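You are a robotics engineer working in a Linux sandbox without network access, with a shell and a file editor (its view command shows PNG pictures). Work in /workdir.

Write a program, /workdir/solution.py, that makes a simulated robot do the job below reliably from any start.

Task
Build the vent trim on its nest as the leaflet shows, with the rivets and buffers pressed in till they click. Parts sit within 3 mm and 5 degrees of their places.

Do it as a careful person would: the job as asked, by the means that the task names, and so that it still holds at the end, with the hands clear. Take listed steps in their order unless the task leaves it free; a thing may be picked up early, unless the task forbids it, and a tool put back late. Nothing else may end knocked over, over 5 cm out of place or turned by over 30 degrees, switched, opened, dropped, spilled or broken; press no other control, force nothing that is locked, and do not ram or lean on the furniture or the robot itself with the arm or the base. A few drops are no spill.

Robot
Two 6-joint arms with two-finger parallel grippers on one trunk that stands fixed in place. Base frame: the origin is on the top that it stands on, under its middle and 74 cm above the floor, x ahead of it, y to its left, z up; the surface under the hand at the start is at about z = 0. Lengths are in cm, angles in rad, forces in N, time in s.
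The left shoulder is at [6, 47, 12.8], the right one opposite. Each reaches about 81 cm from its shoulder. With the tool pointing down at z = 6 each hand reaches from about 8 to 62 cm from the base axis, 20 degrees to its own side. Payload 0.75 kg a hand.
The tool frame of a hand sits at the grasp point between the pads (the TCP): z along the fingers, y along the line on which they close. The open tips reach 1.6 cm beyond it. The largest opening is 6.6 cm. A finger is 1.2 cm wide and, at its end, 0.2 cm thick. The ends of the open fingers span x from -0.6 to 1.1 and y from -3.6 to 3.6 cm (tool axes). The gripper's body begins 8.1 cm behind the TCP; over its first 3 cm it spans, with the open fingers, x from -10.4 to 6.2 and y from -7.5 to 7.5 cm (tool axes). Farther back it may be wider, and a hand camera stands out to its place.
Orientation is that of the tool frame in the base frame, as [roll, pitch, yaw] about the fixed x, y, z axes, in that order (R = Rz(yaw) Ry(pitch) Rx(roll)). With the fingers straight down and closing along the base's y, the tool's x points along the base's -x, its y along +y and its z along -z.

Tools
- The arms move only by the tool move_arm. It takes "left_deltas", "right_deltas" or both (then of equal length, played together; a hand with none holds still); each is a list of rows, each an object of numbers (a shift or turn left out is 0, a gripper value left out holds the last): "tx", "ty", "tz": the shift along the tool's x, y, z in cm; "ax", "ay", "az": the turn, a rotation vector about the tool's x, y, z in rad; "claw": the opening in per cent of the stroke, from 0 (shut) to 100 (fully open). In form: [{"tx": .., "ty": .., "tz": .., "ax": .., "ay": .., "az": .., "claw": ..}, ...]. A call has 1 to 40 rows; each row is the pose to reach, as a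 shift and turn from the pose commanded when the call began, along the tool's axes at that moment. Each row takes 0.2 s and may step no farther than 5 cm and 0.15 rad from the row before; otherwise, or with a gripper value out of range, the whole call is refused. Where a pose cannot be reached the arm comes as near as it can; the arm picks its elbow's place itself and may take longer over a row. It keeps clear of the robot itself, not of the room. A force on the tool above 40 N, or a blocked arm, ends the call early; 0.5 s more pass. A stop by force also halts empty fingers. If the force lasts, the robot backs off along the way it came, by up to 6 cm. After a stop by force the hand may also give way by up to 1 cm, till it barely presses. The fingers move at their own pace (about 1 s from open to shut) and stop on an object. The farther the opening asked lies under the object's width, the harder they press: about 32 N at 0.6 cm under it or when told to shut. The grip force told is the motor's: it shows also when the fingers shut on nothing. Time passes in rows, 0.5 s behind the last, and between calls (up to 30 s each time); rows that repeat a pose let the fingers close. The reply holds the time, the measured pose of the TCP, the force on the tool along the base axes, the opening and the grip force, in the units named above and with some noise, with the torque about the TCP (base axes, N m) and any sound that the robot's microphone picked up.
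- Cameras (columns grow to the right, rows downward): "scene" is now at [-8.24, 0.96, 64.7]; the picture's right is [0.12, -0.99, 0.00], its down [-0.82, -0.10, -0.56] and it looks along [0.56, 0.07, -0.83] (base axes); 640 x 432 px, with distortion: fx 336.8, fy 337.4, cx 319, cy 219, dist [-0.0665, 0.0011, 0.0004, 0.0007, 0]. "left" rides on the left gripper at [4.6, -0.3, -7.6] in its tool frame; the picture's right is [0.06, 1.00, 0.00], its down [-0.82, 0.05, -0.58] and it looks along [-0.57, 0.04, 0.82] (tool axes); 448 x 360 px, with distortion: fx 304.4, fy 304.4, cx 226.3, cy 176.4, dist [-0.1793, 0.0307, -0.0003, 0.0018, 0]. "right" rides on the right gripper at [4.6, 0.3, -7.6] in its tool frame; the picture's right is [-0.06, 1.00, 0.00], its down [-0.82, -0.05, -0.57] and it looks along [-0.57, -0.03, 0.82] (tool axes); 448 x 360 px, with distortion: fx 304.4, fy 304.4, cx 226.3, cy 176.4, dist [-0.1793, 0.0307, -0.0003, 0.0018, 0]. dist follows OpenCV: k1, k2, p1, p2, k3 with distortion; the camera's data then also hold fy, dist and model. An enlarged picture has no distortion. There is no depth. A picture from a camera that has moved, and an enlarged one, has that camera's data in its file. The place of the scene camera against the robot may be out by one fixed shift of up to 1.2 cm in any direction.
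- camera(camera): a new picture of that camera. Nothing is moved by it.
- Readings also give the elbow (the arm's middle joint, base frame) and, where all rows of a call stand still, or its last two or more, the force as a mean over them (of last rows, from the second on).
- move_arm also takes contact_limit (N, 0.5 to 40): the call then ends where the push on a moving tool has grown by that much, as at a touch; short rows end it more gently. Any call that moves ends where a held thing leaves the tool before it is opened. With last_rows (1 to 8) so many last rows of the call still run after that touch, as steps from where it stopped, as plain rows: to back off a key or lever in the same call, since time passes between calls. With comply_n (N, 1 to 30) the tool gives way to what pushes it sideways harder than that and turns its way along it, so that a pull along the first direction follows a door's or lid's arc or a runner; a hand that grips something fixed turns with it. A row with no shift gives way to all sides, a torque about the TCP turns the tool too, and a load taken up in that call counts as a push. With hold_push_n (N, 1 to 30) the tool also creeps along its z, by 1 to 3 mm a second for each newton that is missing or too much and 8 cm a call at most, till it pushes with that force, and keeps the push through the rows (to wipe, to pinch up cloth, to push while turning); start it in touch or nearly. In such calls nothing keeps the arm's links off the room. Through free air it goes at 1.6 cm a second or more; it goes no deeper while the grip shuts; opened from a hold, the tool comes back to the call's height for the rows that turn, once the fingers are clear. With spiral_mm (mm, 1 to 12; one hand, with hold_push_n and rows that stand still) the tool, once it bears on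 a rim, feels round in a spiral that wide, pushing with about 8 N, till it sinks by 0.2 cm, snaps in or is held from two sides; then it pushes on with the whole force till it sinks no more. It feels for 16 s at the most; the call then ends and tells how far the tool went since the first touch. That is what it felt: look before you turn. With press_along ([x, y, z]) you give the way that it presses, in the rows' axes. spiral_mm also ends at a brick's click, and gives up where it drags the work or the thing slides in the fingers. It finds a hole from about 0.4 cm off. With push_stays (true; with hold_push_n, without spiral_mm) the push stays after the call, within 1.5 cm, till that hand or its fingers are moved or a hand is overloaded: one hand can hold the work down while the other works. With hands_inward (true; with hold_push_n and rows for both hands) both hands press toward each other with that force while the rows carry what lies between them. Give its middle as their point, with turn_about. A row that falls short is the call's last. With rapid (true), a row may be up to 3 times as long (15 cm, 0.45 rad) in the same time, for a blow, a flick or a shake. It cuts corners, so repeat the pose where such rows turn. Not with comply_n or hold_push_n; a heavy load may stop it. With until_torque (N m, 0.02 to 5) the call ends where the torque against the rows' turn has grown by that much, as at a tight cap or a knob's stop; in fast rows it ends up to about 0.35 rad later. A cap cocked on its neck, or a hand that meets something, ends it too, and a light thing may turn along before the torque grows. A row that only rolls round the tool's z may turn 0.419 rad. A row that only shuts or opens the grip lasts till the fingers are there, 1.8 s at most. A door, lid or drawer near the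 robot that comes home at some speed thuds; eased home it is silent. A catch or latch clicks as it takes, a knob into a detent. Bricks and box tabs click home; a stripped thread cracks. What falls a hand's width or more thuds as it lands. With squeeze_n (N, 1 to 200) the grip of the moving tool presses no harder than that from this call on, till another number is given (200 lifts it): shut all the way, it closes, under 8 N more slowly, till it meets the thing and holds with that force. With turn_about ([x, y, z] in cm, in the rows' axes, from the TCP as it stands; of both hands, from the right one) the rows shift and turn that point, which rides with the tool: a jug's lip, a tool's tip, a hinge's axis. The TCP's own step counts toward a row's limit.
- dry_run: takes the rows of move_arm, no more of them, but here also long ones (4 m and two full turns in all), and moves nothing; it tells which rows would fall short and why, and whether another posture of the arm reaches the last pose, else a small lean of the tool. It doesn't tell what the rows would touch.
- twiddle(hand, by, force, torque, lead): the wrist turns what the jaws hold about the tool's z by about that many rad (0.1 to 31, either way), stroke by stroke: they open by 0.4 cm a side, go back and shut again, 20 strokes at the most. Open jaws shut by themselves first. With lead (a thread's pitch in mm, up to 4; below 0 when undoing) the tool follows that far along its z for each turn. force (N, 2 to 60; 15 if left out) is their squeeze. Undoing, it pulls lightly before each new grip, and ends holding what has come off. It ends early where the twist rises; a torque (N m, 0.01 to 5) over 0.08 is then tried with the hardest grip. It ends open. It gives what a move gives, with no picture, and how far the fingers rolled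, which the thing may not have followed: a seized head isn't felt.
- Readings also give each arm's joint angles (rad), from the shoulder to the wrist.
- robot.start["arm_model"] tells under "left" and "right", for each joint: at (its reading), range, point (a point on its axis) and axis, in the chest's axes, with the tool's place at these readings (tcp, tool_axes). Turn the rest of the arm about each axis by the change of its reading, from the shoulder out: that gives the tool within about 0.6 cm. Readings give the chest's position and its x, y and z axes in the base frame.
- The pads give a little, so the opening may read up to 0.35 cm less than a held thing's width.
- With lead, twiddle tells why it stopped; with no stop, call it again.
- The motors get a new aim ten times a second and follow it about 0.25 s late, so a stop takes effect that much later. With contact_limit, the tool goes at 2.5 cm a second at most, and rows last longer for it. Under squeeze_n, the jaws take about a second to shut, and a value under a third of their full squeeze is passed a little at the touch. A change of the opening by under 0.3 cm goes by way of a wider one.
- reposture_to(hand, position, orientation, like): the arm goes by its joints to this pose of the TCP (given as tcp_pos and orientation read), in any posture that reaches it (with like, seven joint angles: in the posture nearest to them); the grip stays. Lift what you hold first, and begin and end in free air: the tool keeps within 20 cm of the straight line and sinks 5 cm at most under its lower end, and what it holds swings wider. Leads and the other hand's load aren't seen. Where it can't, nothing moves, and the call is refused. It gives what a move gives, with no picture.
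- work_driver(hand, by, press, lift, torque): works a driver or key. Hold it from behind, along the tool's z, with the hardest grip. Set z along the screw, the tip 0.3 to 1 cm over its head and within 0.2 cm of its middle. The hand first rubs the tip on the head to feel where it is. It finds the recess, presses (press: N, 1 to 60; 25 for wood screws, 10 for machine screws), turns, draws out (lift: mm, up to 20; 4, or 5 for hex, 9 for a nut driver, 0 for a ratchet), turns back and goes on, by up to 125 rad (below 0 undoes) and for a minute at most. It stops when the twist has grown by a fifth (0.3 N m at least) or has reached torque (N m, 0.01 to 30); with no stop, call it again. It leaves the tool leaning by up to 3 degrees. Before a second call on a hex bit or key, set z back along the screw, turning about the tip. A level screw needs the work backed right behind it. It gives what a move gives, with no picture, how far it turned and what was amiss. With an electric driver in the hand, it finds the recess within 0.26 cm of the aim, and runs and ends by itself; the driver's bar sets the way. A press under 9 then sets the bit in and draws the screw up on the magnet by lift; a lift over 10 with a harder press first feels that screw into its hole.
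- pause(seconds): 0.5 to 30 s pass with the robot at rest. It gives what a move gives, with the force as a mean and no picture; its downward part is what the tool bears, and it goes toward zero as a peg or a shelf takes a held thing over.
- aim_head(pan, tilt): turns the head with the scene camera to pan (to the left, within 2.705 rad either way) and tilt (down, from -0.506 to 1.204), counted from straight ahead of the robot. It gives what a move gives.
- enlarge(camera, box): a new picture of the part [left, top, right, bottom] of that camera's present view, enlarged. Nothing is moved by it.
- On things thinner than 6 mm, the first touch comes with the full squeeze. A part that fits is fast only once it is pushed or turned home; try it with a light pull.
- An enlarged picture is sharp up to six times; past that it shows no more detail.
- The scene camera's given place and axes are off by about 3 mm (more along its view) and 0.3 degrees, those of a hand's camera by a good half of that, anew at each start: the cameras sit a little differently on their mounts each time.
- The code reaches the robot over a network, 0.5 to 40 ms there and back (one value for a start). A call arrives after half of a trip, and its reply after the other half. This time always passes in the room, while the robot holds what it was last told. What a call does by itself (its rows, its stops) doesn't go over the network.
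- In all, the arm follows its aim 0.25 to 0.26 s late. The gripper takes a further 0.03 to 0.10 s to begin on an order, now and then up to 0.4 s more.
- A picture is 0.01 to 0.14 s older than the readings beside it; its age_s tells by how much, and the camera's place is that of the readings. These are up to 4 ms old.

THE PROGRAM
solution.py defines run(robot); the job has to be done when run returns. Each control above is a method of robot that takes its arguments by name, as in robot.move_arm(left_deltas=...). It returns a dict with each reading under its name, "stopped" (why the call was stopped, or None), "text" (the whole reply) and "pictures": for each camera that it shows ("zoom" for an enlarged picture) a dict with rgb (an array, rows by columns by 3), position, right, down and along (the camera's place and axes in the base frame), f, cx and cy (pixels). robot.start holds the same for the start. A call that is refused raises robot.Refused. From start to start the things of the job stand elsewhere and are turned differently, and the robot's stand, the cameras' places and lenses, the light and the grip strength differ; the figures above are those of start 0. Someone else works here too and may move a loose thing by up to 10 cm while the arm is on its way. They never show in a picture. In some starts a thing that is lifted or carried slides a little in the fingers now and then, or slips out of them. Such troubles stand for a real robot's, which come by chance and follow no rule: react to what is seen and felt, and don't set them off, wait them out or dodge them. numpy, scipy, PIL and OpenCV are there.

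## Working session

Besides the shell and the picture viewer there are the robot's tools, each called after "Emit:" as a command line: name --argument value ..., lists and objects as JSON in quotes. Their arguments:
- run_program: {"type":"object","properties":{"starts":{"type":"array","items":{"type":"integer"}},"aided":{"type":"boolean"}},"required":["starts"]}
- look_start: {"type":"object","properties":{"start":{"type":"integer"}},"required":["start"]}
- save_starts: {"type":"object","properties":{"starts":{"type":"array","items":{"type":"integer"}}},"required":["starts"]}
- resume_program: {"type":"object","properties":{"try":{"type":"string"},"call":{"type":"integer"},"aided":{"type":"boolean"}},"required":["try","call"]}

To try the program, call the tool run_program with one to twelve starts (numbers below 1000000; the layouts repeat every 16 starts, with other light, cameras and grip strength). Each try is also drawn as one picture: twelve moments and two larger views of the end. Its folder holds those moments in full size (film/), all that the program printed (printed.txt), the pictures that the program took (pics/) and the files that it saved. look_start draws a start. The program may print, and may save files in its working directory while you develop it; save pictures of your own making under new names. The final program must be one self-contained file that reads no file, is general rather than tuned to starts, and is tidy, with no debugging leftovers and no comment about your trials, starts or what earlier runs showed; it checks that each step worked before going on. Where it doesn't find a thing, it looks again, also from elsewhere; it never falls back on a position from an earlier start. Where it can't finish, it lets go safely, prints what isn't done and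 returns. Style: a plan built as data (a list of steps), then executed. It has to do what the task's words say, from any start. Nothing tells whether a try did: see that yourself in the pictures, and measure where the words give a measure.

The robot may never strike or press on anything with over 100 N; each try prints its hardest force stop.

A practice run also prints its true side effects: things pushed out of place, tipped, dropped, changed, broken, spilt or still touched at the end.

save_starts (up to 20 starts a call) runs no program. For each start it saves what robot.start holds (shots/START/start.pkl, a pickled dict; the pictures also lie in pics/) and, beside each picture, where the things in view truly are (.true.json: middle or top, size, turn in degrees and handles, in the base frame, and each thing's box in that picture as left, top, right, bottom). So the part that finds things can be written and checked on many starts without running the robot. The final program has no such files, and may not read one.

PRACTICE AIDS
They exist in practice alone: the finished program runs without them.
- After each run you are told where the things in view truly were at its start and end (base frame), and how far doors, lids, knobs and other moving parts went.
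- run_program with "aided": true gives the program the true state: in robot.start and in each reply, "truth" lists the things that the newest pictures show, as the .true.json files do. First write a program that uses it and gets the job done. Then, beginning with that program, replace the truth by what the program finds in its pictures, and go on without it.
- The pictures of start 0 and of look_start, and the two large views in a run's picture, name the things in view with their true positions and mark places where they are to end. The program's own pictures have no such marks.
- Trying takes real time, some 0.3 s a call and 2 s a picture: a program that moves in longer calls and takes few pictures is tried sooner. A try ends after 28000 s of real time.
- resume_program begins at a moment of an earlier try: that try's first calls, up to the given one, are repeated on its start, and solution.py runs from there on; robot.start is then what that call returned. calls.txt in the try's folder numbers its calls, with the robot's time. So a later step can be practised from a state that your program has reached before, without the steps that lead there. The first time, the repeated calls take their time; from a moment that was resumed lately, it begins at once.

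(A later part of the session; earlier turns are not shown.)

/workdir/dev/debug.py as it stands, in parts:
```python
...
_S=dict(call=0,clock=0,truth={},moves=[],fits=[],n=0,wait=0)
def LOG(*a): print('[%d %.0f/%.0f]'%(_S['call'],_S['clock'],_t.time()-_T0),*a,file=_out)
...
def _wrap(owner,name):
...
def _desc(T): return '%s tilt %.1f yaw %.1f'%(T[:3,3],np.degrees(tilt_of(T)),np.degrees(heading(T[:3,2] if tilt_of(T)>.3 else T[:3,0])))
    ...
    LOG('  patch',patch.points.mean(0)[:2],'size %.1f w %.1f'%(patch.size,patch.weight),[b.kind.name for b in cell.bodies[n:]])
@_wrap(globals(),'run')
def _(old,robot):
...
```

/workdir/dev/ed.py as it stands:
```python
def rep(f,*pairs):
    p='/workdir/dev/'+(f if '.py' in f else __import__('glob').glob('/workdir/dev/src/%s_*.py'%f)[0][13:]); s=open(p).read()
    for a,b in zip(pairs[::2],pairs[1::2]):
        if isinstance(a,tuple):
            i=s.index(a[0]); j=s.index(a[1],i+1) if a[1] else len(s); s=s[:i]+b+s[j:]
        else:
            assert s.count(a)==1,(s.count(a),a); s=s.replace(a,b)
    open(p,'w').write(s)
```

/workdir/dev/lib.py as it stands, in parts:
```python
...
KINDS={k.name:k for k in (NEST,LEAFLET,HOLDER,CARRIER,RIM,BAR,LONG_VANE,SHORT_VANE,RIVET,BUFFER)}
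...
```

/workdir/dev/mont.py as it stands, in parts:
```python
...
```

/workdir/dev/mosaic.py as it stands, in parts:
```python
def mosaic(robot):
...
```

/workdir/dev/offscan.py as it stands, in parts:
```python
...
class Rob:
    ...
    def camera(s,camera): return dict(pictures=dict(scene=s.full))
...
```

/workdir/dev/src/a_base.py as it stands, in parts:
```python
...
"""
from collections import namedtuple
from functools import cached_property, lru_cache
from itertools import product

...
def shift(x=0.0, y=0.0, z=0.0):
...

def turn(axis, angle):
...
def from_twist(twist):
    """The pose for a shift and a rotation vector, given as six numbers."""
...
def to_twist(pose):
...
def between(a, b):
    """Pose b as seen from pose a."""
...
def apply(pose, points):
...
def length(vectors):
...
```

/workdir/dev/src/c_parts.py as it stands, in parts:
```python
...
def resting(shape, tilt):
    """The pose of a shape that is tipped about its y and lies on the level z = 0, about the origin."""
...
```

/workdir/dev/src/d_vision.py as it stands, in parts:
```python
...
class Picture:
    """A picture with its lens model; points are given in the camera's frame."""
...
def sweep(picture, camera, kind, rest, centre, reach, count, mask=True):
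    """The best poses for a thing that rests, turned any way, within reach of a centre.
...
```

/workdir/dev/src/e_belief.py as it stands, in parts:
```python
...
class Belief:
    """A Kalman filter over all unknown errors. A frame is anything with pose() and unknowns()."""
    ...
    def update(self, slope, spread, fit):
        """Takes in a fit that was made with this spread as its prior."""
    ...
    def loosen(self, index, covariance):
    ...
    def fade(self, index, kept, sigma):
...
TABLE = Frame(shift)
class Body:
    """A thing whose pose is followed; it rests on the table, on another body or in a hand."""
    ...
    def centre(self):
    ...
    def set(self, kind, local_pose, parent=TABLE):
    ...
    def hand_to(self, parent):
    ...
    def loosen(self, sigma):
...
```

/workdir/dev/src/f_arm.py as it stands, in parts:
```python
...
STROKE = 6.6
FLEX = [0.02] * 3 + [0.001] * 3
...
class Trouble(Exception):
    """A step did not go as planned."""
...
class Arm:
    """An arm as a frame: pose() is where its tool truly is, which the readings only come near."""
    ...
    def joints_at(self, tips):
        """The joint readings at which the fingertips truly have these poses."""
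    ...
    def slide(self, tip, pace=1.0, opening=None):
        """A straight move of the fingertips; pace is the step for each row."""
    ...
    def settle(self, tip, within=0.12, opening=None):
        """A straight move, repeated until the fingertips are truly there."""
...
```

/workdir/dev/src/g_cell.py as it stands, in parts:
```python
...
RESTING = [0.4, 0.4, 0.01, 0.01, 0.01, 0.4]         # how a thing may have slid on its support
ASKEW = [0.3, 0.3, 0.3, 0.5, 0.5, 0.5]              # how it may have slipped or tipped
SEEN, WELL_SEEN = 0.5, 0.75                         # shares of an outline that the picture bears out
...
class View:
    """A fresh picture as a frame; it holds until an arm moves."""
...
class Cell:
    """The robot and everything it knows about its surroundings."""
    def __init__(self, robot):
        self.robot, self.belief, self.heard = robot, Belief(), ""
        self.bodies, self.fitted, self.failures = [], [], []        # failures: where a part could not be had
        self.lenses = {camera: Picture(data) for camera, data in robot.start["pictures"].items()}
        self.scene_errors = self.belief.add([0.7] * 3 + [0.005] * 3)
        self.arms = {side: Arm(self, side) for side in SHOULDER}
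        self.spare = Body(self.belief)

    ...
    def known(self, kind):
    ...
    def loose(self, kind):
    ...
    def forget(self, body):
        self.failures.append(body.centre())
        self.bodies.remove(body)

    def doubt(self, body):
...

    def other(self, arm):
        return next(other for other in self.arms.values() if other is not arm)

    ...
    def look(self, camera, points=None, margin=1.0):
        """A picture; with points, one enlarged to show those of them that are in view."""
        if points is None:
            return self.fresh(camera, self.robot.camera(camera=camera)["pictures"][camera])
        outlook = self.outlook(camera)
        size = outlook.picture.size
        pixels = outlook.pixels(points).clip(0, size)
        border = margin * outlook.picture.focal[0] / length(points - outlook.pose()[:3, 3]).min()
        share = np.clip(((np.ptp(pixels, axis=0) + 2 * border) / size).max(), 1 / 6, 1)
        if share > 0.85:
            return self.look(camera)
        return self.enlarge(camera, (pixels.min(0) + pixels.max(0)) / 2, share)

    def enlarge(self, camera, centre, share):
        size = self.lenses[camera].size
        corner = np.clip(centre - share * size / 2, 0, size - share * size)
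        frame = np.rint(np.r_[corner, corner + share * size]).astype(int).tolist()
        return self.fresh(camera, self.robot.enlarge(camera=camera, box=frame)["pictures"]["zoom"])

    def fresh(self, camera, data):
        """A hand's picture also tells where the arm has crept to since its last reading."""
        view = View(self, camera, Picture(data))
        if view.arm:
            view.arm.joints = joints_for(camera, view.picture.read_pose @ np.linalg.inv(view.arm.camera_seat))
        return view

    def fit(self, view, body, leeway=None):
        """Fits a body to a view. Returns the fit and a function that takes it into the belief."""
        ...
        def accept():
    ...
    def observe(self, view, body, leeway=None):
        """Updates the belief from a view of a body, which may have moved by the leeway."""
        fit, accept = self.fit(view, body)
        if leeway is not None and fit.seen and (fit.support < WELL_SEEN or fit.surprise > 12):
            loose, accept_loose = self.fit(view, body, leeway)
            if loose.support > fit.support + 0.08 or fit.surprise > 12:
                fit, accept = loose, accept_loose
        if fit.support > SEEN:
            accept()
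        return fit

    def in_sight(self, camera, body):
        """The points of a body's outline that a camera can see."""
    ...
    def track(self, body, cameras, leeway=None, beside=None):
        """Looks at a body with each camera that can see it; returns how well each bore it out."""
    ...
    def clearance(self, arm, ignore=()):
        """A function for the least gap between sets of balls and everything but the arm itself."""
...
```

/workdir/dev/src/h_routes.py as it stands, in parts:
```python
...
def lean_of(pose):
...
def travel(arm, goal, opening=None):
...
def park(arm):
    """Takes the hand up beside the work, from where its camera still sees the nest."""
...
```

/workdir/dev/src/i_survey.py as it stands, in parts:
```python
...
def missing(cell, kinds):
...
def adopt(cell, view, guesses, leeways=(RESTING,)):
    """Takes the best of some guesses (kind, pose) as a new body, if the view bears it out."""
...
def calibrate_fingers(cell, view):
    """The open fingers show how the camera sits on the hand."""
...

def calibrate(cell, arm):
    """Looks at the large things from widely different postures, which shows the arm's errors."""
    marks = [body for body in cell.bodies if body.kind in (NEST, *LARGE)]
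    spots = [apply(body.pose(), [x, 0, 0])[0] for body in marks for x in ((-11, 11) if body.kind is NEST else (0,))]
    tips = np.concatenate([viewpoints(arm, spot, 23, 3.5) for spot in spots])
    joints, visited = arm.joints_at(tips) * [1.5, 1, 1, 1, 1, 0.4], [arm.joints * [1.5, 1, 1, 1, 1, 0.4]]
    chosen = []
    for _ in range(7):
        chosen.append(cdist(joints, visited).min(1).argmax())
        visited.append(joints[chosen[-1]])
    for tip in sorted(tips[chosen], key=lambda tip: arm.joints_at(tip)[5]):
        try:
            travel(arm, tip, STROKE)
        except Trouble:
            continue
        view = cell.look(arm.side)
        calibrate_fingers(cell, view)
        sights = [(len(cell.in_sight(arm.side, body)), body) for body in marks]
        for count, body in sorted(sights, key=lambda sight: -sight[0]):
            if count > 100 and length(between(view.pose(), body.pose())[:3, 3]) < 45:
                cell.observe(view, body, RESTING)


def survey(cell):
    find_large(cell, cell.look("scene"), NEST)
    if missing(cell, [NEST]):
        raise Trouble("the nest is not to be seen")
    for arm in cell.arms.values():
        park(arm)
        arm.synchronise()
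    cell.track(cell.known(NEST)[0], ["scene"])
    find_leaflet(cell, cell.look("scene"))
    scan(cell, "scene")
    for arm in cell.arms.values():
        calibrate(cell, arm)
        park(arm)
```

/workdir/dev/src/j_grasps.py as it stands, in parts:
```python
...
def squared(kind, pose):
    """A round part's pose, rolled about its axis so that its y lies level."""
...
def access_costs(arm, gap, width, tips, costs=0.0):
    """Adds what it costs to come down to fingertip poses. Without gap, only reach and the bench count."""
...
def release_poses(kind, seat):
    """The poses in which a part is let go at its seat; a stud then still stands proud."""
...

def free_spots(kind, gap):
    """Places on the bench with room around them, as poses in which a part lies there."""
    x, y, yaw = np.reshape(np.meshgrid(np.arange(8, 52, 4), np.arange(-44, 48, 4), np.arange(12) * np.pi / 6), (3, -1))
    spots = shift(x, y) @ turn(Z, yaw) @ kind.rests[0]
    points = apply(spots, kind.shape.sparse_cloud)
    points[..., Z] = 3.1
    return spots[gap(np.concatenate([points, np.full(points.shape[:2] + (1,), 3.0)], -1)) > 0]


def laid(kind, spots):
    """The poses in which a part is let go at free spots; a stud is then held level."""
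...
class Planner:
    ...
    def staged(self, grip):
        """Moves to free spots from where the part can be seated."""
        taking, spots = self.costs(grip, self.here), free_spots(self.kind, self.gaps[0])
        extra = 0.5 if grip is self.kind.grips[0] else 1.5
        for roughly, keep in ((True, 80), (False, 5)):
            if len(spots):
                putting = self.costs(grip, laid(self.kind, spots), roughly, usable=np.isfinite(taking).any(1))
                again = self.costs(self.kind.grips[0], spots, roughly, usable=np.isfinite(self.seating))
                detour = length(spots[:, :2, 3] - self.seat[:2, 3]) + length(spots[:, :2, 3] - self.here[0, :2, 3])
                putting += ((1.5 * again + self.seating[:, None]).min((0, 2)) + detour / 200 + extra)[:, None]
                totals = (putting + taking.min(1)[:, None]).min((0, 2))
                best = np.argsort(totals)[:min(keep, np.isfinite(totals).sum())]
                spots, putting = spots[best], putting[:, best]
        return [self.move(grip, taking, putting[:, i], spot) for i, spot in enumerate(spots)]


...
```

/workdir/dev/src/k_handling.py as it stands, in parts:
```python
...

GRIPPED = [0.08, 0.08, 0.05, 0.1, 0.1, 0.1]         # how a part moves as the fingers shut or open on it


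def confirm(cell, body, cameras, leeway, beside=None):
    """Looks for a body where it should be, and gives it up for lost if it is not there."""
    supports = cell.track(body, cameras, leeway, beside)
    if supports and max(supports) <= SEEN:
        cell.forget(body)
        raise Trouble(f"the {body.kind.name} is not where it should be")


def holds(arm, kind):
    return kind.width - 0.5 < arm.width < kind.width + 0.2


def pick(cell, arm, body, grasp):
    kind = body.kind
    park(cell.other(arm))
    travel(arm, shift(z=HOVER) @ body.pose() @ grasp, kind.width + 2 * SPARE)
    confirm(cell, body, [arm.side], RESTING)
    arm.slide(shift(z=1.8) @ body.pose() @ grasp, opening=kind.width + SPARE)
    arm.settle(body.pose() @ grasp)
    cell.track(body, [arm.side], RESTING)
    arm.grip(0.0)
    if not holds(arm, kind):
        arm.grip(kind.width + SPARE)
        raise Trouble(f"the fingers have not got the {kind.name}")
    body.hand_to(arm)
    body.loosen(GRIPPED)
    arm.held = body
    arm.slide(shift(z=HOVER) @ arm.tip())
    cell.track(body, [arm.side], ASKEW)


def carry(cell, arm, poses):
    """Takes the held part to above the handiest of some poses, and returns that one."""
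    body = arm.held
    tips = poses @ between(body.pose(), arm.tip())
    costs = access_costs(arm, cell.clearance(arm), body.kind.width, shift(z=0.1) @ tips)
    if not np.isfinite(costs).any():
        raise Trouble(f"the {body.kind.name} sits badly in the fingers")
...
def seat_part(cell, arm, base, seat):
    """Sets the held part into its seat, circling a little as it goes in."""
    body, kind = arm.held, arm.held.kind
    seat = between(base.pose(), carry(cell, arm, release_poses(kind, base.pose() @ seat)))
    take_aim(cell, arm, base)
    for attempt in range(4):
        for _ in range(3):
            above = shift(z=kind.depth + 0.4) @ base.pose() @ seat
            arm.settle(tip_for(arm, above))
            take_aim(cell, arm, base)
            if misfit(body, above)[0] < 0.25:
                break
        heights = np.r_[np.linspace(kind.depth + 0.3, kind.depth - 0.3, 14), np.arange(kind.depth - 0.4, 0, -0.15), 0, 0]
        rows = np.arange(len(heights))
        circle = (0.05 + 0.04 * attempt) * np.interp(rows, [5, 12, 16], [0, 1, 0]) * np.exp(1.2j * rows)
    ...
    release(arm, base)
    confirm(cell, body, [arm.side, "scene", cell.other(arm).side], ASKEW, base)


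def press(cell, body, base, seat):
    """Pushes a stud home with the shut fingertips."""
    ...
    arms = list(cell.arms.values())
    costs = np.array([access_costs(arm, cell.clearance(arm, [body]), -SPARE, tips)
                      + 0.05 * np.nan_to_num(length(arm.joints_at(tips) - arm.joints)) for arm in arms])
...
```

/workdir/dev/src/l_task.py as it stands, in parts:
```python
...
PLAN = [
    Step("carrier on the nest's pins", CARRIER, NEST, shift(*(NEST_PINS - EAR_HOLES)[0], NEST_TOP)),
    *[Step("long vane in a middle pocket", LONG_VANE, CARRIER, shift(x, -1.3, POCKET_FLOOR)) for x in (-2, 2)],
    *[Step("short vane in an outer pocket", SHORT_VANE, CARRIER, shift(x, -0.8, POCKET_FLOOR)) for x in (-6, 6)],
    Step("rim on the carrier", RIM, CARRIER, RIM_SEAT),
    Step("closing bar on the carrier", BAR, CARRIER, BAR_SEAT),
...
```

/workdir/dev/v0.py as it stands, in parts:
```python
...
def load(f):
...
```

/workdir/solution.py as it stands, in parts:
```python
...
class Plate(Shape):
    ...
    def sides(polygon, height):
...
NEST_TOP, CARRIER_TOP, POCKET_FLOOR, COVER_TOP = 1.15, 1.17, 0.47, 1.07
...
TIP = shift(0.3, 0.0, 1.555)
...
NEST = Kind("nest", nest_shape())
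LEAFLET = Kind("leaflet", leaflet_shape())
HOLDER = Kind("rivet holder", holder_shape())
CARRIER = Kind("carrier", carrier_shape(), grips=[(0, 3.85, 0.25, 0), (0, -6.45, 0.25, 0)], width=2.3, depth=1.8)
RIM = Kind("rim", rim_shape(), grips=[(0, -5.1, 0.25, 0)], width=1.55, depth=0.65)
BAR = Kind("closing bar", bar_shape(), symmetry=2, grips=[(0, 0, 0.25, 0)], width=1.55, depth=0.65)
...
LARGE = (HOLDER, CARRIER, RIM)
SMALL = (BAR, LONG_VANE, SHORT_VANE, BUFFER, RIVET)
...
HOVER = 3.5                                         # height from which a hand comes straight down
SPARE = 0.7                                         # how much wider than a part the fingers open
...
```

```bash
cd /workdir/dev; cat > /tmp/e2.py <<'EOF'
import sys; sys.path.insert(0,'/workdir/dev')
from ed import rep
rep('j', ('def free_spots','    points[..., Z]'), '''def free_spots(shape, rest, gap):
    """Places on the bench with room around them, as poses of a shape that lies there in a given way."""
    x, y, yaw = np.reshape(np.meshgrid(np.arange(8, 52, 4), np.arange(-44, 48, 4), np.arange(12) * np.pi / 6), (3, -1))
    spots = shift(x, y) @ turn(Z, yaw) @ rest
    points = apply(spots, shape.sparse_cloud)
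''','free_spots(self.kind, self.gaps[0])','free_spots(self.kind.shape, self.kind.rests[0], self.gaps[0])')
rep('k', ('GRIPPED =','def press('), '''GRIPPED = [0.08, 0.08, 0.05, 0.1, 0.1, 0.1]         # how a part moves as the fingers shut or open on it
SLIPPED = [0.3, 0.02, 0.3, 0.1, 0.5, 0.1]           # how it may slip between them


def confirm(cell, body, cameras, leeway, beside=None):
    """Looks for a body where it should be, and gives it up for lost if it is not there."""
    supports = cell.track(body, cameras, leeway, beside)
    if supports and max(supports) <= SEEN:
        cell.forget(body)
        raise Trouble(f"the {body.kind.name} is not where it should be")


def all_cameras(arm):
    return ["scene", arm.cell.other(arm).side, arm.side]


def nearest(pose, options):
    """The option that is turned least against a pose."""
    return options[np.trace(between(pose, options), axis1=1, axis2=2).argmax()]


def misfit(body, seat):
    """How far the body is from its seat at the worst: sideways and in height."""
    points = body.shape.corners * ([0, 0, 1] if body.kind.round else 1)
    errors = apply(body.pose(), points) - apply(nearest(body.pose(), seat @ body.kind.symmetries), points)
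    return length(errors[:, :2]).max(), np.abs(errors[:, Z]).max()


def pick(cell, move):
    arm, body, grasp = move.arm, move.body, move.grasp
    park(cell.other(arm))
    travel(arm, shift(z=HOVER) @ body.pose() @ grasp, move.width + 2 * SPARE)
    confirm(cell, body, [arm.side], RESTING)
    arm.slide(shift(z=1.8) @ body.pose() @ grasp, opening=move.width + SPARE)
    confirm(cell, body, [arm.side], RESTING)
    arm.settle(body.pose() @ grasp)
    cell.track(body, [arm.side], RESTING)
    arm.grip(0.0)
    if not move.width - 0.4 < arm.width < move.width + 0.2:
        arm.grip(move.width + SPARE)
        raise Trouble(f"the fingers have not got the {body.kind.name}")
    body.hand_to(arm)
    offset = to_twist(between(TIP, body.anchor @ grasp)) * [1, 0, 1, 0, 1, 0]       # the pads square the part
    body.anchor = TIP @ from_twist(offset) @ np.linalg.inv(grasp)
    body.loosen(GRIPPED)
    arm.held, arm.held_width = body, arm.width
    arm.slide(shift(z=HOVER) @ arm.tip())
    cell.track(body, [arm.side], SLIPPED)


def choose_pose(cell, arm, poses):
    """The handiest of some poses for the held part, and the fingertip pose that goes with it."""
    tips = poses @ between(arm.held.pose(), arm.tip())
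    way = length(tips[:, :3, 3] - arm.tip()[:3, 3])
    costs = access_costs(arm, cell.clearance(arm), arm.width, shift(z=0.15) @ tips, way / 50)
    if abs(arm.width - arm.held_width) > 0.25 or not np.isfinite(costs).any():
        raise Trouble(f"the {arm.held.kind.name} sits badly in the fingers")
    return poses[costs.argmin()], tips[costs.argmin()]


def carry(cell, arm, poses):
    """Takes the held part to above the handiest of some poses, and returns that one."""
    pose, tip = choose_pose(cell, arm, poses)
    travel(arm, shift(z=HOVER) @ tip)
    return pose


def tip_for(cell, arm, pose):
    """The fingertip pose that gives the held part this pose."""
    return choose_pose(cell, arm, pose[None])[1]


def release(cell, arm, parent, local_pose, sigma):
    """Lets the held part go, draws back, and checks that it has come to rest as expected."""
    body, arm.held = arm.held, None
    body.set(body.kind, local_pose, parent)
    body.loosen(sigma)
    arm.grip(arm.width + SPARE + 0.1)
    arm.slide(shift(z=HOVER) @ arm.tip())
    confirm(cell, body, all_cameras(arm), ASKEW, None if parent is TABLE else parent)


def put_down(cell, arm, spots):
    """Lays the held part on the bench, in the handiest of some poses."""
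    body, kind = arm.held, arm.held.kind
    spot = carry(cell, arm, spots)
    cell.track(body, [arm.side], SLIPPED)
    arm.slide(tip_for(cell, arm, shift(z=0.05) @ spot), 0.6)
    rests = (turn(Z, np.radians(np.arange(360)))[:, None] @ kind.rests).reshape(-1, 4, 4)
    rest = nearest(squared(kind, body.pose()), rests)
    release(cell, arm, TABLE, shift(*(body.pose() - rest)[:2, 3]) @ rest, RESTING)


def lay_aside(cell, arm):
    """Lays the held part on a free spot nearby, the way up that it is."""
    body, arm.held_width = arm.held, arm.width
    low = min(apply(body.pose(), body.shape.cloud)[:, Z].min(), arm.tip()[Z, 3] - 0.5)
    rest = shift(*-body.centre()[:2], -low) @ body.pose()
    put_down(cell, arm, free_spots(body.shape, rest, cell.clearance(arm)))


def take_aim(cell, arm, base):
    """Measures where the held part is against the work, from all sides."""
    view = cell.look(arm.side)
    for mark in cell.fitted:
        if mark.kind in (NEST, CARRIER, RIM, BAR) and base in (mark, mark.parent):
            cell.observe(view, mark)
    if max(cell.track(arm.held, all_cameras(arm), SLIPPED, base), default=0) <= SEEN:
        raise Trouble(f"the {arm.held.kind.name} is not to be seen in the fingers")


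def seat_part(cell, arm, base, seat):
    """Sets the held part into its seat, circling a little as it goes in."""
    body, kind = arm.held, arm.held.kind
    seat = between(base.pose(), carry(cell, arm, release_poses(kind, base.pose() @ seat)))
    take_aim(cell, arm, base)
    for attempt in range(5):
        for _ in range(3):
            above = shift(z=kind.depth + 0.4) @ base.pose() @ seat
            arm.slide(tip_for(cell, arm, above))
            take_aim(cell, arm, base)
            if misfit(body, above)[0] < 0.4:
                break
        heights = np.r_[np.linspace(kind.depth + 0.3, kind.depth - 0.35, 18), np.arange(kind.depth - 0.45, 0, -0.15), 0, 0]
        rows = np.arange(len(heights))
        circle = min(0.1 + 0.04 * attempt, 0.2) * np.interp(rows, [5, 15, 19], [0, 1, 0]) * np.exp(1.1j * rows)
        tip = tip_for(cell, arm, base.pose() @ seat)
        arm.follow(shift(circle.real, circle.imag, heights) @ tip, 2.0 * (heights == 0))
        body.loosen(GRIPPED)
        take_aim(cell, arm, base)
        if max(misfit(body, base.pose() @ seat)) < 0.35:
            arm.follow(arm.tip()[None], 0.1)
            return release(cell, arm, base, seat, GRIPPED)
        arm.slide(shift(z=kind.depth) @ arm.tip(), 0.5)
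    raise Trouble(f"the {kind.name} does not go into its seat")


''', '''    confirm(cell, body, [arm.side, "scene", cell.other(arm).side], ASKEW, base)''','''    confirm(cell, body, all_cameras(arm), ASKEW, base)''',
'cell.clearance(arm, [body]), -SPARE','cell.clearance(arm, [body, *arms]), -SPARE')
open('/workdir/dev/src/l_task.py','a').write('''ATTEMPTS = 14


def occupant(cell, step):
    """The part that sits in a step's seat, if there is one; a stud may still stand proud."""
    seat = cell.known(step.base)[0].pose() @ step.seat
    for body in cell.loose(step.kind):
        sideways, height = misfit(body, seat)
        if sideways < 0.35 and height < (1.2 if step.kind.round else 0.3):
            return body
    return None


def advance(cell, step):
    """Does the next thing that a step needs; returns whether the step is done."""
    base, body = cell.known(step.base)[0], occupant(cell, step)
    if body and (not step.kind.round or "click" in cell.heard):
        cell.fitted.append(body)
        return True
    if body:
        press(cell, body, base, step.seat)
        return False
    move = plan_move(cell, seek(cell, step.kind), base.pose() @ step.seat)
    try:
        pick(cell, move)
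    except Trouble:
        cell.failures.append(move.body.centre())
        raise
    cell.heard = ""
    if move.spot is None:
        seat_part(cell, move.arm, base, step.seat)
    else:
        put_down(cell, move.arm, laid(step.kind, move.spot) @ step.kind.symmetries)
    return False


def recover(cell):
    """Gets both hands empty and off the work after a trouble."""
    for arm in cell.arms.values():
        if arm.held:
            arm.grip(0.0)
            if arm.width < 0.2:
                cell.forget(arm.held)
                arm.held = None
        if arm.tip()[Z, 3] < NEST_TOP + HOVER:
            arm.slide(shift(z=HOVER) @ arm.tip())
        if arm.held:
            lay_aside(cell, arm)


def carry_out(cell, step):
    """Works at a step until it is done; returns whether it is."""
    troubled = False
    for _ in range(ATTEMPTS):
        try:
            if troubled:
                recover(cell)
            troubled = False
            if advance(cell, step):
                return True
        except Trouble as trouble:
            print(f"{step.what}: {trouble}")
            troubled = True
    return False


def run(robot):
    cell = Cell(robot)
    survey(cell)
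    for step in PLAN:
        if not carry_out(cell, step):
            break
    for arm in cell.arms.values():
        park(arm)
''')
rep('i','''        raise Trouble("the nest is not to be seen")
''','''        raise Trouble("the nest is not to be seen")
    cell.fitted += cell.known(NEST)
''',
('    for tip in sorted(tips[chosen]','def survey'),'''    pictures = []
    for tip in sorted(tips[chosen], key=lambda tip: arm.joints_at(tip)[5]):
        with suppress(Trouble):
            travel(arm, tip, STROKE)
            pictures.append(cell.look(arm.side).picture)
    joints, before, outcomes = arm.joints, cell.remember(), []
    for first in range(len(pictures)):              # a false match in the first picture would spoil the rest
        cell.recall(before)
        supports = [support for picture in pictures[first:] + pictures[:first]
                    for support in study(cell, cell.view(arm.side, picture), marks)]
        outcomes.append((np.mean(supports), cell.remember()))
        best = sorted(support for support, _ in outcomes)[-2:]
        if len(best) == 2 and best[0] > max(0.68, best[1] - 0.02):
            break
    cell.recall(max(outcomes, key=lambda outcome: outcome[0], default=(0, before))[1])
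    cell.belief.fade(arm.flex, 0.0, FLEX)
    arm.joints = joints


''',
'def calibrate(cell, arm):','''def study(cell, view, marks):
    """Fits the marks to a hand's picture, the clearest first; returns how well each was borne out."""
    cell.belief.fade(view.arm.flex, 0.0, FLEX)
    calibrate_fingers(cell, view)
    near = [body for body in marks if length(between(view.pose(), body.pose())[:3, 3]) < 45]
    sights = {body: len(cell.in_sight(view.camera, body)) / (3 if body.kind is NEST else 1) for body in near}
    return [cell.observe(view, body).support for body in sorted(near, key=sights.get, reverse=True) if sights[body] > 60]


def calibrate(cell, arm):''',
'''    marks = [body for body in cell.bodies if body.kind in (NEST, *LARGE)]
    spots = [apply(body.pose(), [x, 0, 0])[0] for body in marks for x in ((-11, 11) if body.kind is NEST else (0,))]
''','''    marks = [body for body in cell.bodies if body.kind is not LEAFLET and not body.kind.round]
    spots = [apply(body.pose(), [x, 0, 0])[0] for body in marks if body.kind in (NEST, *LARGE)
             for x in ((-11, 11) if body.kind is NEST else (0,))]
''')
rep('a','from collections import namedtuple\n','from collections import namedtuple\nfrom contextlib import suppress\n')
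rep('g','self.fresh(camera, self.robot.camera(camera=camera)["pictures"][camera])','self.view(camera, Picture(self.robot.camera(camera=camera)["pictures"][camera]))',
'self.fresh(camera, self.robot.enlarge(camera=camera, box=frame)["pictures"]["zoom"])','self.view(camera, Picture(self.robot.enlarge(camera=camera, box=frame)["pictures"]["zoom"]))',
'def fresh(self, camera, data):','def view(self, camera, picture):','View(self, camera, Picture(data))','View(self, camera, picture)',
'    def other(self','''    def remember(self):
        return self.belief.mean.copy(), self.belief.covariance.copy(), [body.anchor for body in self.bodies]

    def recall(self, memory):
        self.belief.mean, self.belief.covariance = memory[0].copy(), memory[1].copy()
        for body, anchor in zip(self.bodies, memory[2]):
            body.anchor = anchor

    def other(self''',
'''        if fit.support > SEEN:
            accept()
''','''        if fit.support > SEEN and fit.surprise < 30:
            accept()
''','''        self.failures.append(body.centre())
        self.bodies.remove(body)''','''        self.bodies.remove(body)
        self.last_seen = body.centre()''',
'''        self.robot, self.belief, self.heard = robot, Belief(), ""''','''        self.robot, self.belief, self.heard, self.last_seen = robot, Belief(), "", None''')
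EOF
python3 /tmp/e2.py
cat > p5.py <<'EOF'
def scan(cell,camera):
    view=cell.look('scene')
    for t in list(_S['truth']):
        k=next((k for k in LARGE+SMALL if t['name'].endswith(k.name)),None)
        if k is None or not missing(cell,[k]): continue
        T=turn(Z,np.radians(t['yaw']-(90 if k.round else 0)))@resting(k.shape,np.radians(t['tilt'] if k.round else 0))
        mid=(k.shape.low+k.shape.high)/2; T=shift(*(t['centre'][:2]-apply(T,mid)[0][:2]))@T
        if any(length(apply(b.pose(),mid)[0]-t['centre'])<1.5 for b in cell.known(k)): continue
        v=cell.look('scene',apply(T,k.shape.corners),2.5)
        G=[(k,T)]+([(k,p) for _,p in sweep(v.picture,v.pose(),k,resting(k.shape,np.radians(t['tilt'])),np.r_[t['centre'][:2],0],1.5,3)] if k.round else [])
        if not adopt(cell,v,G):
            LOG('not adopted',k.name,t); b=Body(cell.belief); b.set(k,T); b.loosen(RESTING); cell.bodies.append(b)
def seek(cell,kind):
    if not cell.loose(kind):
        for a in cell.arms.values(): park(a)
        scan(cell,'scene')
    if not cell.loose(kind): raise Trouble('none seen')
    return cell.loose(kind)
_survey0=survey
def survey(cell): _survey0(cell); mosaic(cell.robot)
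EOF
cat > /tmp/e3.py <<'EOF'
import sys; sys.path.insert(0,'/workdir/dev')
from ed import rep
rep('debug.py',"@_wrap(globals(),'run')",'''for _n in ('pick','put_down','seat_part','press','recover','lay_aside','release','calibrate','park'):
    @_wrap(globals(),_n)
    def _(old,*a,_n=_n,**k):
        if _n!='park': LOG('==',_n)
        return old(*a,**k)
@_wrap(globals(),'misfit')
def _(old,b,s):
    r=old(b,s)
    if r[0]<2: LOG('  misfit %s %.2f %.2f'%(b.kind.name,*r))
    return r
@_wrap(globals(),'plan_move')
def _(old,*a):
    m=old(*a); g=m.body.pose()@m.grasp
    LOG('== plan %s cost %.1f %s w %.1f lean %.0f at'%(m.body.kind.name,m.cost,m.arm.side,m.width,np.degrees(lean_of(g))),_desc(m.body.pose()),'' if m.spot is None else 'VIA '+_desc(m.spot)); return m
@_wrap(globals(),'advance')
def _(old,cell,step):
    LOG('=====',step.what); _os.makedirs('snap',exist_ok=True); save_cell(cell,'snap/%d.pkl'%_S['call']); return old(cell,step)
@_wrap(globals(),'run')''')
EOF
python3 /tmp/e3.py
cat > snap.py <<'EOF'
import pickle as _pk
def save_cell(cell,path):
    names={id(v):n for n,v in globals().items() if isinstance(v,(Kind,Frame)) and n.isupper() or n in('Cell','Arm','Body','Belief','Picture')}
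    names.update({id(v.shape):n+'.shape' for n,v in globals().items() if isinstance(v,Kind) and n.isupper()}); names[id(cell.robot)]='robot'
    class P(_pk.Pickler):
        def persistent_id(s,o): return names.get(id(o))
    with open(path,'wb') as f: P(f).dump(cell)
def load_cell(path,robot=None):
    class U(_pk.Unpickler):
        def persistent_load(s,n): return robot if n=='robot' else eval(n)
    return U(open(path,'rb')).load()
EOF
echo "exec(open('/workdir/dev/snap.py').read())" >> lib.py
cat > mock.py <<'EOF'
from lib import *
class R:
    def __init__(s,i): s.start=pickle.load(open('/workdir/shots/%d/start.pkl'%i,'rb')); s.rows=0
def follow(s,tips,pushes=0,opening=None):
    s.joints=s.joints_at(tips[-1]); s.cell.robot.rows+=len(tips)
    if np.isnan(s.joints).any(): raise Trouble('nan')
    if opening is not None: s.width=opening
    if np.max(pushes)>4: s.cell.heard+='click'
Arm.follow=follow
G={}
def grip(s,o): s.width=o or G['m'].width
Arm.grip=grip
Cell.track=lambda *a,**k:[1]
take_aim=lambda *a:0
def seek(cell,kind): return cell.loose(kind)
_pm=plan_move
def plan_move(*a):
    m=G['m']=_pm(*a); G['s']+='%s%.0f%s'%(m.arm.side[0].upper(),np.degrees(lean_of(m.body.pose()@m.grasp)),'' if m.width==m.body.kind.grips[0].width else '(w%.1f)'%m.width)+'/%.1f'%m.cost; return m
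LF={0:(3,17,0),1:(2,15,-.08),2:(0,19.4,0),3:(0,18,-.1),4:(0,21,0),5:(-4,15,.03),6:(-2,21,0),7:(1,21,0),8:(0,20,.05),9:(-4,19,0),10:(-3,21,0),11:(0,18,0),12:(0,17,0),13:(1,17,-.12),14:(1,21,0),15:(-3,19,0)}
NP={1:(37,-4),3:(37,-4),8:(37,-9)}
def make(i):
    cell=Cell(R(i)); TR=json.load(open('/workdir/shots/%d/pics/000_scene.true.json'%i))['things']
    def add(k,T): b=Body(cell.belief); b.set(k,T); cell.bodies.append(b); return b
    for t in TR:
        k=next(v for n,v in KINDS.items() if t['name'].endswith(n)); T=turn(Z,np.radians(t['yaw']-(90 if k.round else 0)))@resting(k.shape,np.radians(t['tilt'] if k.round else 0))
        c=apply(T,(k.shape.low+k.shape.high)/2)[0]; add(k,shift(*(t['centre'][:2]-c[:2]))@T)
    N=cell.known(HOLDER)[0].pose()@shift(-30,-5) if i not in NP else shift(*NP[i])@turn(Z,-np.pi/2)
    cell.fitted.append(add(NEST,N)); add(LEAFLET,N@shift(*LF[i][:2])@turn(Z,LF[i][2])); return cell
if __name__=='__main__':
  for i in sys.argv[1:]:
    if i.isdigit(): cell=make(int(i))
    else: cell=load_cell(i,R(0))
    t0=time.time(); G['s']=''
    for a in cell.arms.values(): park(a)
    for st in PLAN[len(cell.fitted)-1:]:
        if not cell.loose(st.kind): G['s']+=' -'; continue
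        G['s']+=' '+st.kind.name[:2]
        try:
            for _ in range(6):
                if advance(cell,st): break
            else: raise Trouble('loop')
        except Trouble as e:
            b=next((a.held for a in cell.arms.values() if a.held),cell.loose(st.kind)[0])
            G['s']+='[%s @%s]'%(e,b.pose()[:2,3].round()); b.set(b.kind,st.seat,cell.known(st.base)[0]); cell.fitted.append(b)
            for a in cell.arms.values(): a.held=None
    print(i,G['s'],'rows',cell.robot.rows,'%.0fs'%(time.time()-t0),flush=True)
EOF
export OMP_NUM_THREADS=1 OPENBLAS_NUM_THREADS=1; (timeout 500 python3 mock.py 0 2 4 6 8 10 12 14 > /tmp/m1.txt 2>&1 &  timeout 500 python3 mock.py 1 3 5 7 9 11 13 15 > /tmp/m2.txt 2>&1; wait); cat /tmp/m1.txt /tmp/m2.txt
```

```text
Traceback (most recent call last):
  File "/workdir/dev/mock.py", line 40, in <module>
    if advance(cell,st): break
       ~~~~~~~^^^^^^^^^
  File "/workdir/dev/src/l_task.py", line 43, in advance
    move = plan_move(cell, seek(cell, step.kind), base.pose() @ step.seat)
                           ^^^^
NameError: name 'seek' is not defined. Did you mean: 'sweep'?
Traceback (most recent call last):
  File "/workdir/dev/mock.py", line 40, in <module>
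    if advance(cell,st): break
       ~~~~~~~^^^^^^^^^
  File "/workdir/dev/src/l_task.py", line 43, in advance
    move = plan_move(cell, seek(cell, step.kind), base.pose() @ step.seat)
                           ^^^^
NameError: name 'seek' is not defined. Did you mean: 'sweep'?
```

```bash
cd /workdir/dev; sed -i "1s/.*/exec(open('\/workdir\/dev\/lib.py').read())/" mock.py
export OMP_NUM_THREADS=1 OPENBLAS_NUM_THREADS=1; (timeout 500 python3 mock.py 0 2 4 6 8 10 12 14 > /tmp/m1.txt 2>&1 &  timeout 500 python3 mock.py 1 3 5 7 9 11 13 15 > /tmp/m2.txt 2>&1; wait); cat /tmp/m1.txt /tmp/m2.txt
```

```text
0  caL-5/0.7 loR10/0.7 loR5/0.6 shL5/0.6 shR5/0.6 riL-0/0.9 clL10/0.9 riR17/0.8 riR17/0.8 riL17/0.9 riR25/1.0 riR17/0.9 ri[no hand can bring the rivet to its place @[ 27. -32.]] buR-28/0.8 buR-28/1.1 rows 1822 11s
2  caL-5/0.7 loR20/1.1 loR5/0.6 shL30/1.4 shR5/0.7 riL-5/0.8 clL-5/0.8 riR17/0.8 riR13/0.9 riR17/1.0 riR25/1.3 riR9/2.9R17/0.8 ri[no hand can bring the rivet to its place @[ 36. -37.]] buR-28/0.8 buR-2/2.6L26/1.0 rows 1835 12s
4  caL10/0.8 loR10/0.7 loR5/0.7 shR25/1.3 shR-0/0.8 riL-5/0.8 clR10/1.0 riR17/0.9 riR17/0.9 riR13/1.0 riR25/1.2 riL-11/2.6L21/0.9 ri[no hand can bring the rivet to its place @[ 17. -37.]] buR-28/0.8 buR-32/1.0 rows 1875 10s
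6  caL10/0.9 loR10/0.7 loR5/0.7 shL-5/0.7 shR5/0.7 riL-5/0.8 clL10/0.9 riR17/0.8 riR17/0.8 riR17/0.9 riR25/1.1 riR25/1.2 ri[no hand can bring the rivet to its place @[48. -2.]] buR-28/0.8 buL-28/0.8 rows 1736 12s
8  caL20/1.2 loR5/0.5 loR5/0.6 shR-0/0.5 shR5/0.6 riL-15/1.1 clR5/0.8 riR21/0.8 riR21/0.8 riR17/0.9 riR21/1.0 riR17/1.0 riR-7/2.4R21/0.8 buR-28/0.7 buR30/1.2[no hand can press the buffer @[44. -3.]] rows 1861 10s
10  caL-5/0.8 loR10/0.7 loR-5/0.6 shR25/1.3 shR5/0.6 riL-5/0.8 clL10/0.9 riR13/0.9 riR17/0.9 riR25/1.0 riR21/1.5 riR17/1.1 ri[no hand can bring the rivet to its place @[50. -6.]] buR-28/0.8 buL30/1.4 rows 1718 9s
12  caL-5/0.7 loR10/0.7 loR5/0.6 shR25/1.3 shR10/0.7 riL-5/0.8 clR15/1.0 riR-6/0.8 riR17/0.8 riR17/0.9 riL25/1.2 riR13/1.7 riR-27/3.0L17/0.9 buR-28/0.8 buR-32/1.1 rows 1894 12s
14  caL10/0.9 loR-0/0.5 loR5/0.5 shR5/0.7 shR5/0.6 riL-5/0.9 clR-5/0.8 riR21/0.8 riR21/0.9 riR21/1.0 riR-11/2.5L17/0.9 riR40(w0.6)/4.6R21/0.8 ri[no hand can bring the rivet to its place @[ 40. -53.]] buR-28/0.7 buR-28/0.8 rows 1775 23s
1  caL-5/0.8 loR-5/0.6 loR5/0.6 shL-5/0.6 shR5/0.7 riL-10/0.9 clR10/1.0 riR17/0.8 riR17/0.8 riR17/0.9 riL25/1.0 riR17/0.9 ri[no hand can bring the rivet to its place @[ 43. -21.]] buR-28/0.7 buR-28/0.8[no hand can press the buffer @[44.  2.]] rows 1706 11s
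3  caL-5/1.1 loR5/0.6 loR30/1.3 shR10/0.7 shR5/0.5 riL-10/0.9 clR-10/0.9 riR17/0.8 riR17/0.8 riR17/0.9 riR21/1.0 riR21/0.9 ri[no hand can bring the rivet to its place @[ 38. -22.]] buR-28/0.7 buR-28/0.8[no hand can press the buffer @[44.  2.]] rows 1570 10s
5  caL-0/0.9 loR10/0.7 loR-5/1.0 shL5/0.5 shR5/0.5 riL5/0.9 clL-10/0.9 riR21/0.8 riR17/0.8 riR17/0.9 riR21/1.4 riR17/1.1 riR13/3.0 buR-28/0.8 buR-30(w2.3)/4.8L30/1.2 rows 2002 9s
7  caL-0/0.7 loR5/2.0L-5/0.5 loR35/1.9[the long vane sits badly in the fingers @[36.  9.]] shL-0/0.5 shL-5/0.6 riL-5/0.7 clL10/1.0 riR17/0.8 riR13/0.9 riR25/1.1 riR21/2.4[the rivet sits badly in the fingers @[41. 21.]] riR-11/2.6R17/0.9 ri[no hand can bring the rivet to its place @[ 67. -22.]] buR-28/1.0 buL-32/1.0 rows 1775 20s
9  caL-5/0.9 loR5/0.6 loR5/0.6 shR10/0.7 shR5/0.5 riL-10/0.9 clR5/0.9 riR17/0.8 riR17/0.9 riR17/0.9 riR13/1.2 riR-3/2.3R17/0.8 riR-7/2.4R21/0.9[no hand can press the rivet @[41.  0.]] buR-28/0.7 buR-28/1.0[no hand can press the buffer @[44.  2.]] rows 1780 16s
11  caL-5/0.7 loR10/0.7 loR5/0.6 shL5/0.6 shR5/0.5 riL-5/0.8 clL10/0.9 riR17/0.9 riR17/0.9 riR13/1.0 riR25/1.3 riR17/1.2 ri[no hand can bring the rivet to its place @[ 43. -19.]] buR-28/0.8 buR-32/1.0 rows 1822 11s
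13  caL-15/0.9 loR5/0.5 loR5/0.5 shR5/0.6 shR-0/0.5 riL-20/1.2 clR-5/0.8 riR21/0.8 riR21/0.8 riR21/0.9 riR21/1.0 riR17/1.0 ri[no hand can bring the rivet to its place @[47. -6.]] buR-28/0.7 buR-28/0.8[no hand can press the buffer @[44. -3.]] rows 1546 11s
15  caL15/0.9 loR-0/0.5 loR-5/0.6 shR5/0.6 shR-5/0.6 riL-15/1.1 clR5/0.8 riR10/0.7 riR21/0.8 riR17/0.8 riR21/0.9 riR17/0.9 riR21/0.9 buR-28/0.7 buR-28/0.8[no hand can press the buffer @[44. -3.]] rows 1745 8s
```

Emit:
run_program --starts '[38,39,40,41]' --aided true

```text
start 38: the program ran to its end; ended at 772 s after 587 calls; force stops 0; side effects: none; picture: runs/016_start38/film.png
truly, at the start (base frame, cm): trim carrier middle [25.0, 41.3, 0.9], turned -99.0 degrees; red rim middle [51.4, 41.8, 0.6], turned 12.0 degrees; closing bar middle [20.3, 15.0, 0.6], turned -87.0 degrees; short vane middle [5.9, -10.3, 0.8], turned -105.0 degrees; long vane middle [25.7, -39.8, 0.8], turned 116.0 degrees; long vane middle [8.6, -28.8, 0.8], turned 41.0 degrees; short vane middle [60.4, -32.9, 0.8], turned -9.0 degrees; push rivet middle [48.4, -2.4, 0.5], turned -138.0 degrees; push rivet middle [27.1, -17.4, 0.5], turned 84.0 degrees; push rivet middle [53.8, -33.3, 0.5], turned -85.0 degrees; push rivet middle [21.2, -27.0, 0.5], turned -128.0 degrees; push rivet middle [49.9, -40.9, 0.5], turned 128.0 degrees; push rivet middle [49.4, -18.7, 0.5], turned -148.0 degrees; rubber buffer middle [22.3, -3.6, 1.2], turned 141.0 degrees; rubber buffer middle [22.2, -20.1, 1.2], turned 110.0 degrees; rivet holder middle [42.0, -29.0, 0.8], turned -90.0 degrees
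truly, at the end (base frame, cm): trim carrier middle [37.2, 1.0, 2.1], turned -90.0 degrees; red rim middle [35.9, 0.9, 3.0], turned -90.0 degrees; closing bar middle [41.0, 1.0, 3.0], turned 90.0 degrees; short vane middle [36.4, 7.0, 2.5], turned -90.0 degrees; long vane middle [35.8, 3.0, 2.5], turned -90.0 degrees; long vane middle [35.8, -1.0, 2.5], turned 90.0 degrees; short vane middle [36.4, -5.0, 2.5], turned -90.0 degrees; push rivet middle [48.4, -2.4, 0.5], turned -138.0 degrees; push rivet middle [40.4, -9.3, 2.8], turned -152.0 degrees; push rivet middle [53.8, -33.3, 0.5], turned -85.0 degrees; push rivet middle [21.2, -27.0, 0.5], turned -128.0 degrees; push rivet middle [49.9, -40.9, 0.5], turned 128.0 degrees; push rivet middle [49.4, -18.7, 0.5], turned -148.0 degrees; rubber buffer middle [22.3, -3.6, 1.2], turned 141.0 degrees; rubber buffer middle [22.2, -20.1, 1.2], turned 110.0 degrees; rivet holder middle [42.0, -29.0, 0.8], turned -90.0 degrees

start 39: the program ran to its end; ended at 871 s after 631 calls; force stops 0; side effects: none; picture: runs/016_start39/film.png
truly, at the start (base frame, cm): trim carrier middle [11.9, 24.7, 0.9], turned 76.0 degrees; red rim middle [50.9, 51.3, 0.6], turned -97.0 degrees; closing bar middle [49.9, 9.7, 0.6], turned 74.0 degrees; short vane middle [9.5, -6.1, 0.8], turned 173.0 degrees; long vane middle [28.2, -32.1, 0.8], turned 118.0 degrees; long vane middle [28.4, -20.0, 0.8], turned -39.0 degrees; short vane middle [12.1, 4.3, 0.8], turned -84.0 degrees; push rivet middle [36.6, -36.0, 0.5], turned -13.0 degrees; push rivet middle [11.5, -27.0, 0.5], turned 76.0 degrees; push rivet middle [67.2, -21.8, 0.5], turned -109.0 degrees; push rivet middle [46.0, -38.3, 0.5], turned -87.0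 degrees; push rivet middle [52.6, -12.8, 0.5], turned -168.0 degrees; push rivet middle [14.0, -12.8, 0.5], turned -156.0 degrees; rubber buffer middle [53.5, -1.7, 1.2], turned -176.0 degrees; rubber buffer middle [53.8, -33.0, 1.2], turned -49.0 degrees; rivet holder middle [42.0, -19.0, 0.8], turned -90.0 degrees
truly, at the end (base frame, cm): trim carrier middle [37.2, 11.0, 2.1], turned -90.0 degrees; red rim middle [35.9, 11.0, 3.0], turned -90.0 degrees; closing bar middle [40.9, 11.1, 3.0], turned 90.0 degrees; short vane middle [36.4, 17.0, 2.5], turned -90.0 degrees; long vane middle [35.9, 9.1, 2.5], turned -90.0 degrees; long vane middle [35.9, 13.0, 2.5], turned 90.0 degrees; short vane middle [36.3, 5.1, 2.5], turned 90.0 degrees; push rivet middle [36.6, -36.0, 0.5], turned -13.0 degrees; push rivet middle [11.5, -27.0, 0.5], turned 76.0 degrees; push rivet middle [67.2, -21.8, 0.5], turned -109.0 degrees; push rivet middle [46.0, -38.3, 0.5], turned -87.0 degrees; push rivet middle [52.6, -12.8, 0.5], turned -168.0 degrees; push rivet middle [40.4, 0.7, 2.8], turned 103.0 degrees; rubber buffer middle [53.5, -1.7, 1.2], turned -176.0 degrees; rubber buffer middle [53.8, -33.0, 1.2], turned -49.0 degrees; rivet holder middle [42.0, -19.0, 0.8], turned -90.0 degrees
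short vane in an outer pocket: the short vane is not where it should be

start 40: the program ran to its end; ended at 456 s after 253 calls; force stops 0; side effects: none; picture: runs/016_start40/film.png
truly, at the start (base frame, cm): trim carrier middle [15.9, 30.0, 0.9], turned -166.0 degrees; red rim middle [41.6, 19.4, 0.6], turned -100.0 degrees; closing bar middle [23.7, -14.0, 0.6], turned -101.0 degrees; short vane middle [46.0, -25.3, 0.8], turned 80.0 degrees; long vane middle [23.3, -53.0, 0.8], turned 75.0 degrees; long vane middle [8.7, -21.9, 0.8], turned -87.0 degrees; short vane middle [15.0, -5.1, 0.8], turned -143.0 degrees; push rivet middle [53.6, -41.4, 0.5], turned -19.0 degrees; push rivet middle [35.4, -28.7, 0.5], turned 21.0 degrees; push rivet middle [25.0, -32.3, 0.5], turned -116.0 degrees; push rivet middle [33.1, -47.5, 0.5], turned -39.0 degrees; push rivet middle [49.6, -17.0, 0.5], turned 127.0 degrees; push rivet middle [23.2, -39.3, 0.5], turned -5.0 degrees; rubber buffer middle [44.1, -57.7, 1.2], turned -84.0 degrees; rubber buffer middle [39.3, -53.7, 0.7], turned 173.0 degrees; rivet holder middle [43.6, -39.6, 0.8], turned -92.0 degrees
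truly, at the end (base frame, cm): trim carrier middle [17.2, 18.3, 0.9], turned -172.0 degrees; red rim middle [41.6, 19.4, 0.6], turned -100.0 degrees; closing bar middle [23.7, -14.0, 0.6], turned -101.0 degrees; short vane middle [46.0, -25.3, 0.8], turned 80.0 degrees; long vane middle [23.3, -53.0, 0.8], turned 75.0 degrees; long vane middle [8.7, -21.9, 0.8], turned -87.0 degrees; short vane middle [15.0, -5.1, 0.8], turned -143.0 degrees; push rivet middle [53.6, -41.4, 0.5], turned -19.0 degrees; push rivet middle [35.4, -28.7, 0.5], turned 21.0 degrees; push rivet middle [25.0, -32.3, 0.5], turned -116.0 degrees; push rivet middle [33.1, -47.5, 0.5], turned -39.0 degrees; push rivet middle [49.6, -17.0, 0.5], turned 127.0 degrees; push rivet middle [23.2, -39.3, 0.5], turned -5.0 degrees; rubber buffer middle [44.1, -57.7, 1.2], turned -84.0 degrees; rubber buffer middle [39.3, -53.7, 0.7], turned 173.0 degrees; rivet holder middle [43.6, -39.6, 0.8], turned -92.0 degrees
carrier on the nest's pins: the carrier is not where it should be
carrier on the nest's pins: the fingers have not got the carrier
carrier on the nest's pins: the fingers have not got the carrier
carrier on the nest's pins: the fingers have not got the carrier
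carrier on the nest's pins: the fingers have not got the carrier
carrier on the nest's pins: the fingers have not got the carrier
carrier on the nest's pins: the fingers have not got the carrier
carrier on the nest's pins: the fingers have not got the carrier
carrier on the nest's pins: the fingers have not got the carrier
carrier on the nest's pins: the fingers have not got the carrier
carrier on the nest's pins: the fingers have not got the carrier
carrier on the nest's pins: the fingers have not got the carrier
carrier on the nest's pins: the fingers have not got the carrier
carrier on the nest's pins: the fingers have not got the carrier

start 41: the program ran to its end; ended at 917 s after 713 calls; force stops 0; side effects: none; picture: runs/016_start41/film.png
truly, at the start (base frame, cm): trim carrier middle [22.5, 30.0, 0.9], turned -95.0 degrees; red rim middle [45.1, 34.0, 0.6], turned 86.0 degrees; closing bar middle [9.3, -12.4, 0.6], turned 166.0 degrees; short vane middle [55.2, -34.4, 0.8], turned 47.0 degrees; long vane middle [40.1, -50.9, 0.8], turned 96.0 degrees; long vane middle [13.4, -28.6, 0.8], turned -100.0 degrees; short vane middle [26.7, -29.5, 0.8], turned -56.0 degrees; push rivet middle [32.0, -39.8, 0.5], turned -143.0 degrees; push rivet middle [24.1, -36.2, 0.5], turned 31.0 degrees; push rivet middle [35.3, -33.7, 0.5], turned 114.0 degrees; push rivet middle [30.1, -22.7, 0.5], turned 155.0 degrees; push rivet middle [25.1, -5.6, 0.5], turned 48.0 degrees; push rivet middle [47.4, -15.2, 0.5], turned 66.0 degrees; rubber buffer middle [18.2, -38.5, 1.2], turned 132.0 degrees; rubber buffer middle [22.9, -15.1, 1.2], turned 101.0 degrees; rivet holder middle [42.0, -34.0, 0.8], turned -90.0 degrees
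truly, at the end (base frame, cm): trim carrier middle [37.2, -4.0, 2.1], turned -90.0 degrees; red rim middle [35.9, -4.0, 3.0], turned -90.0 degrees; closing bar middle [41.0, -4.0, 3.0], turned -90.0 degrees; short vane middle [36.4, -10.0, 2.5], turned 90.0 degrees; long vane middle [35.9, -2.0, 2.5], turned 90.0 degrees; long vane middle [35.9, -6.0, 2.5], turned 90.0 degrees; short vane middle [36.4, 2.0, 2.5], turned 90.0 degrees; push rivet middle [32.0, -39.8, 0.5], turned -143.0 degrees; push rivet middle [24.1, -36.2, 0.5], turned 31.0 degrees; push rivet middle [35.3, -33.7, 0.5], turned 114.0 degrees; push rivet middle [40.4, -14.3, 2.8], turned -177.0 degrees; push rivet middle [25.1, -5.6, 0.5], turned 48.0 degrees; push rivet middle [47.4, -15.2, 0.5], turned 66.0 degrees; rubber buffer middle [18.2, -38.5, 1.2], turned 132.0 degrees; rubber buffer middle [22.9, -15.1, 1.2], turned 101.0 degrees; rivet holder middle [42.0, -34.0, 0.8], turned -90.0 degrees
long vane in a middle pocket: the long vane does not go into its seat
```

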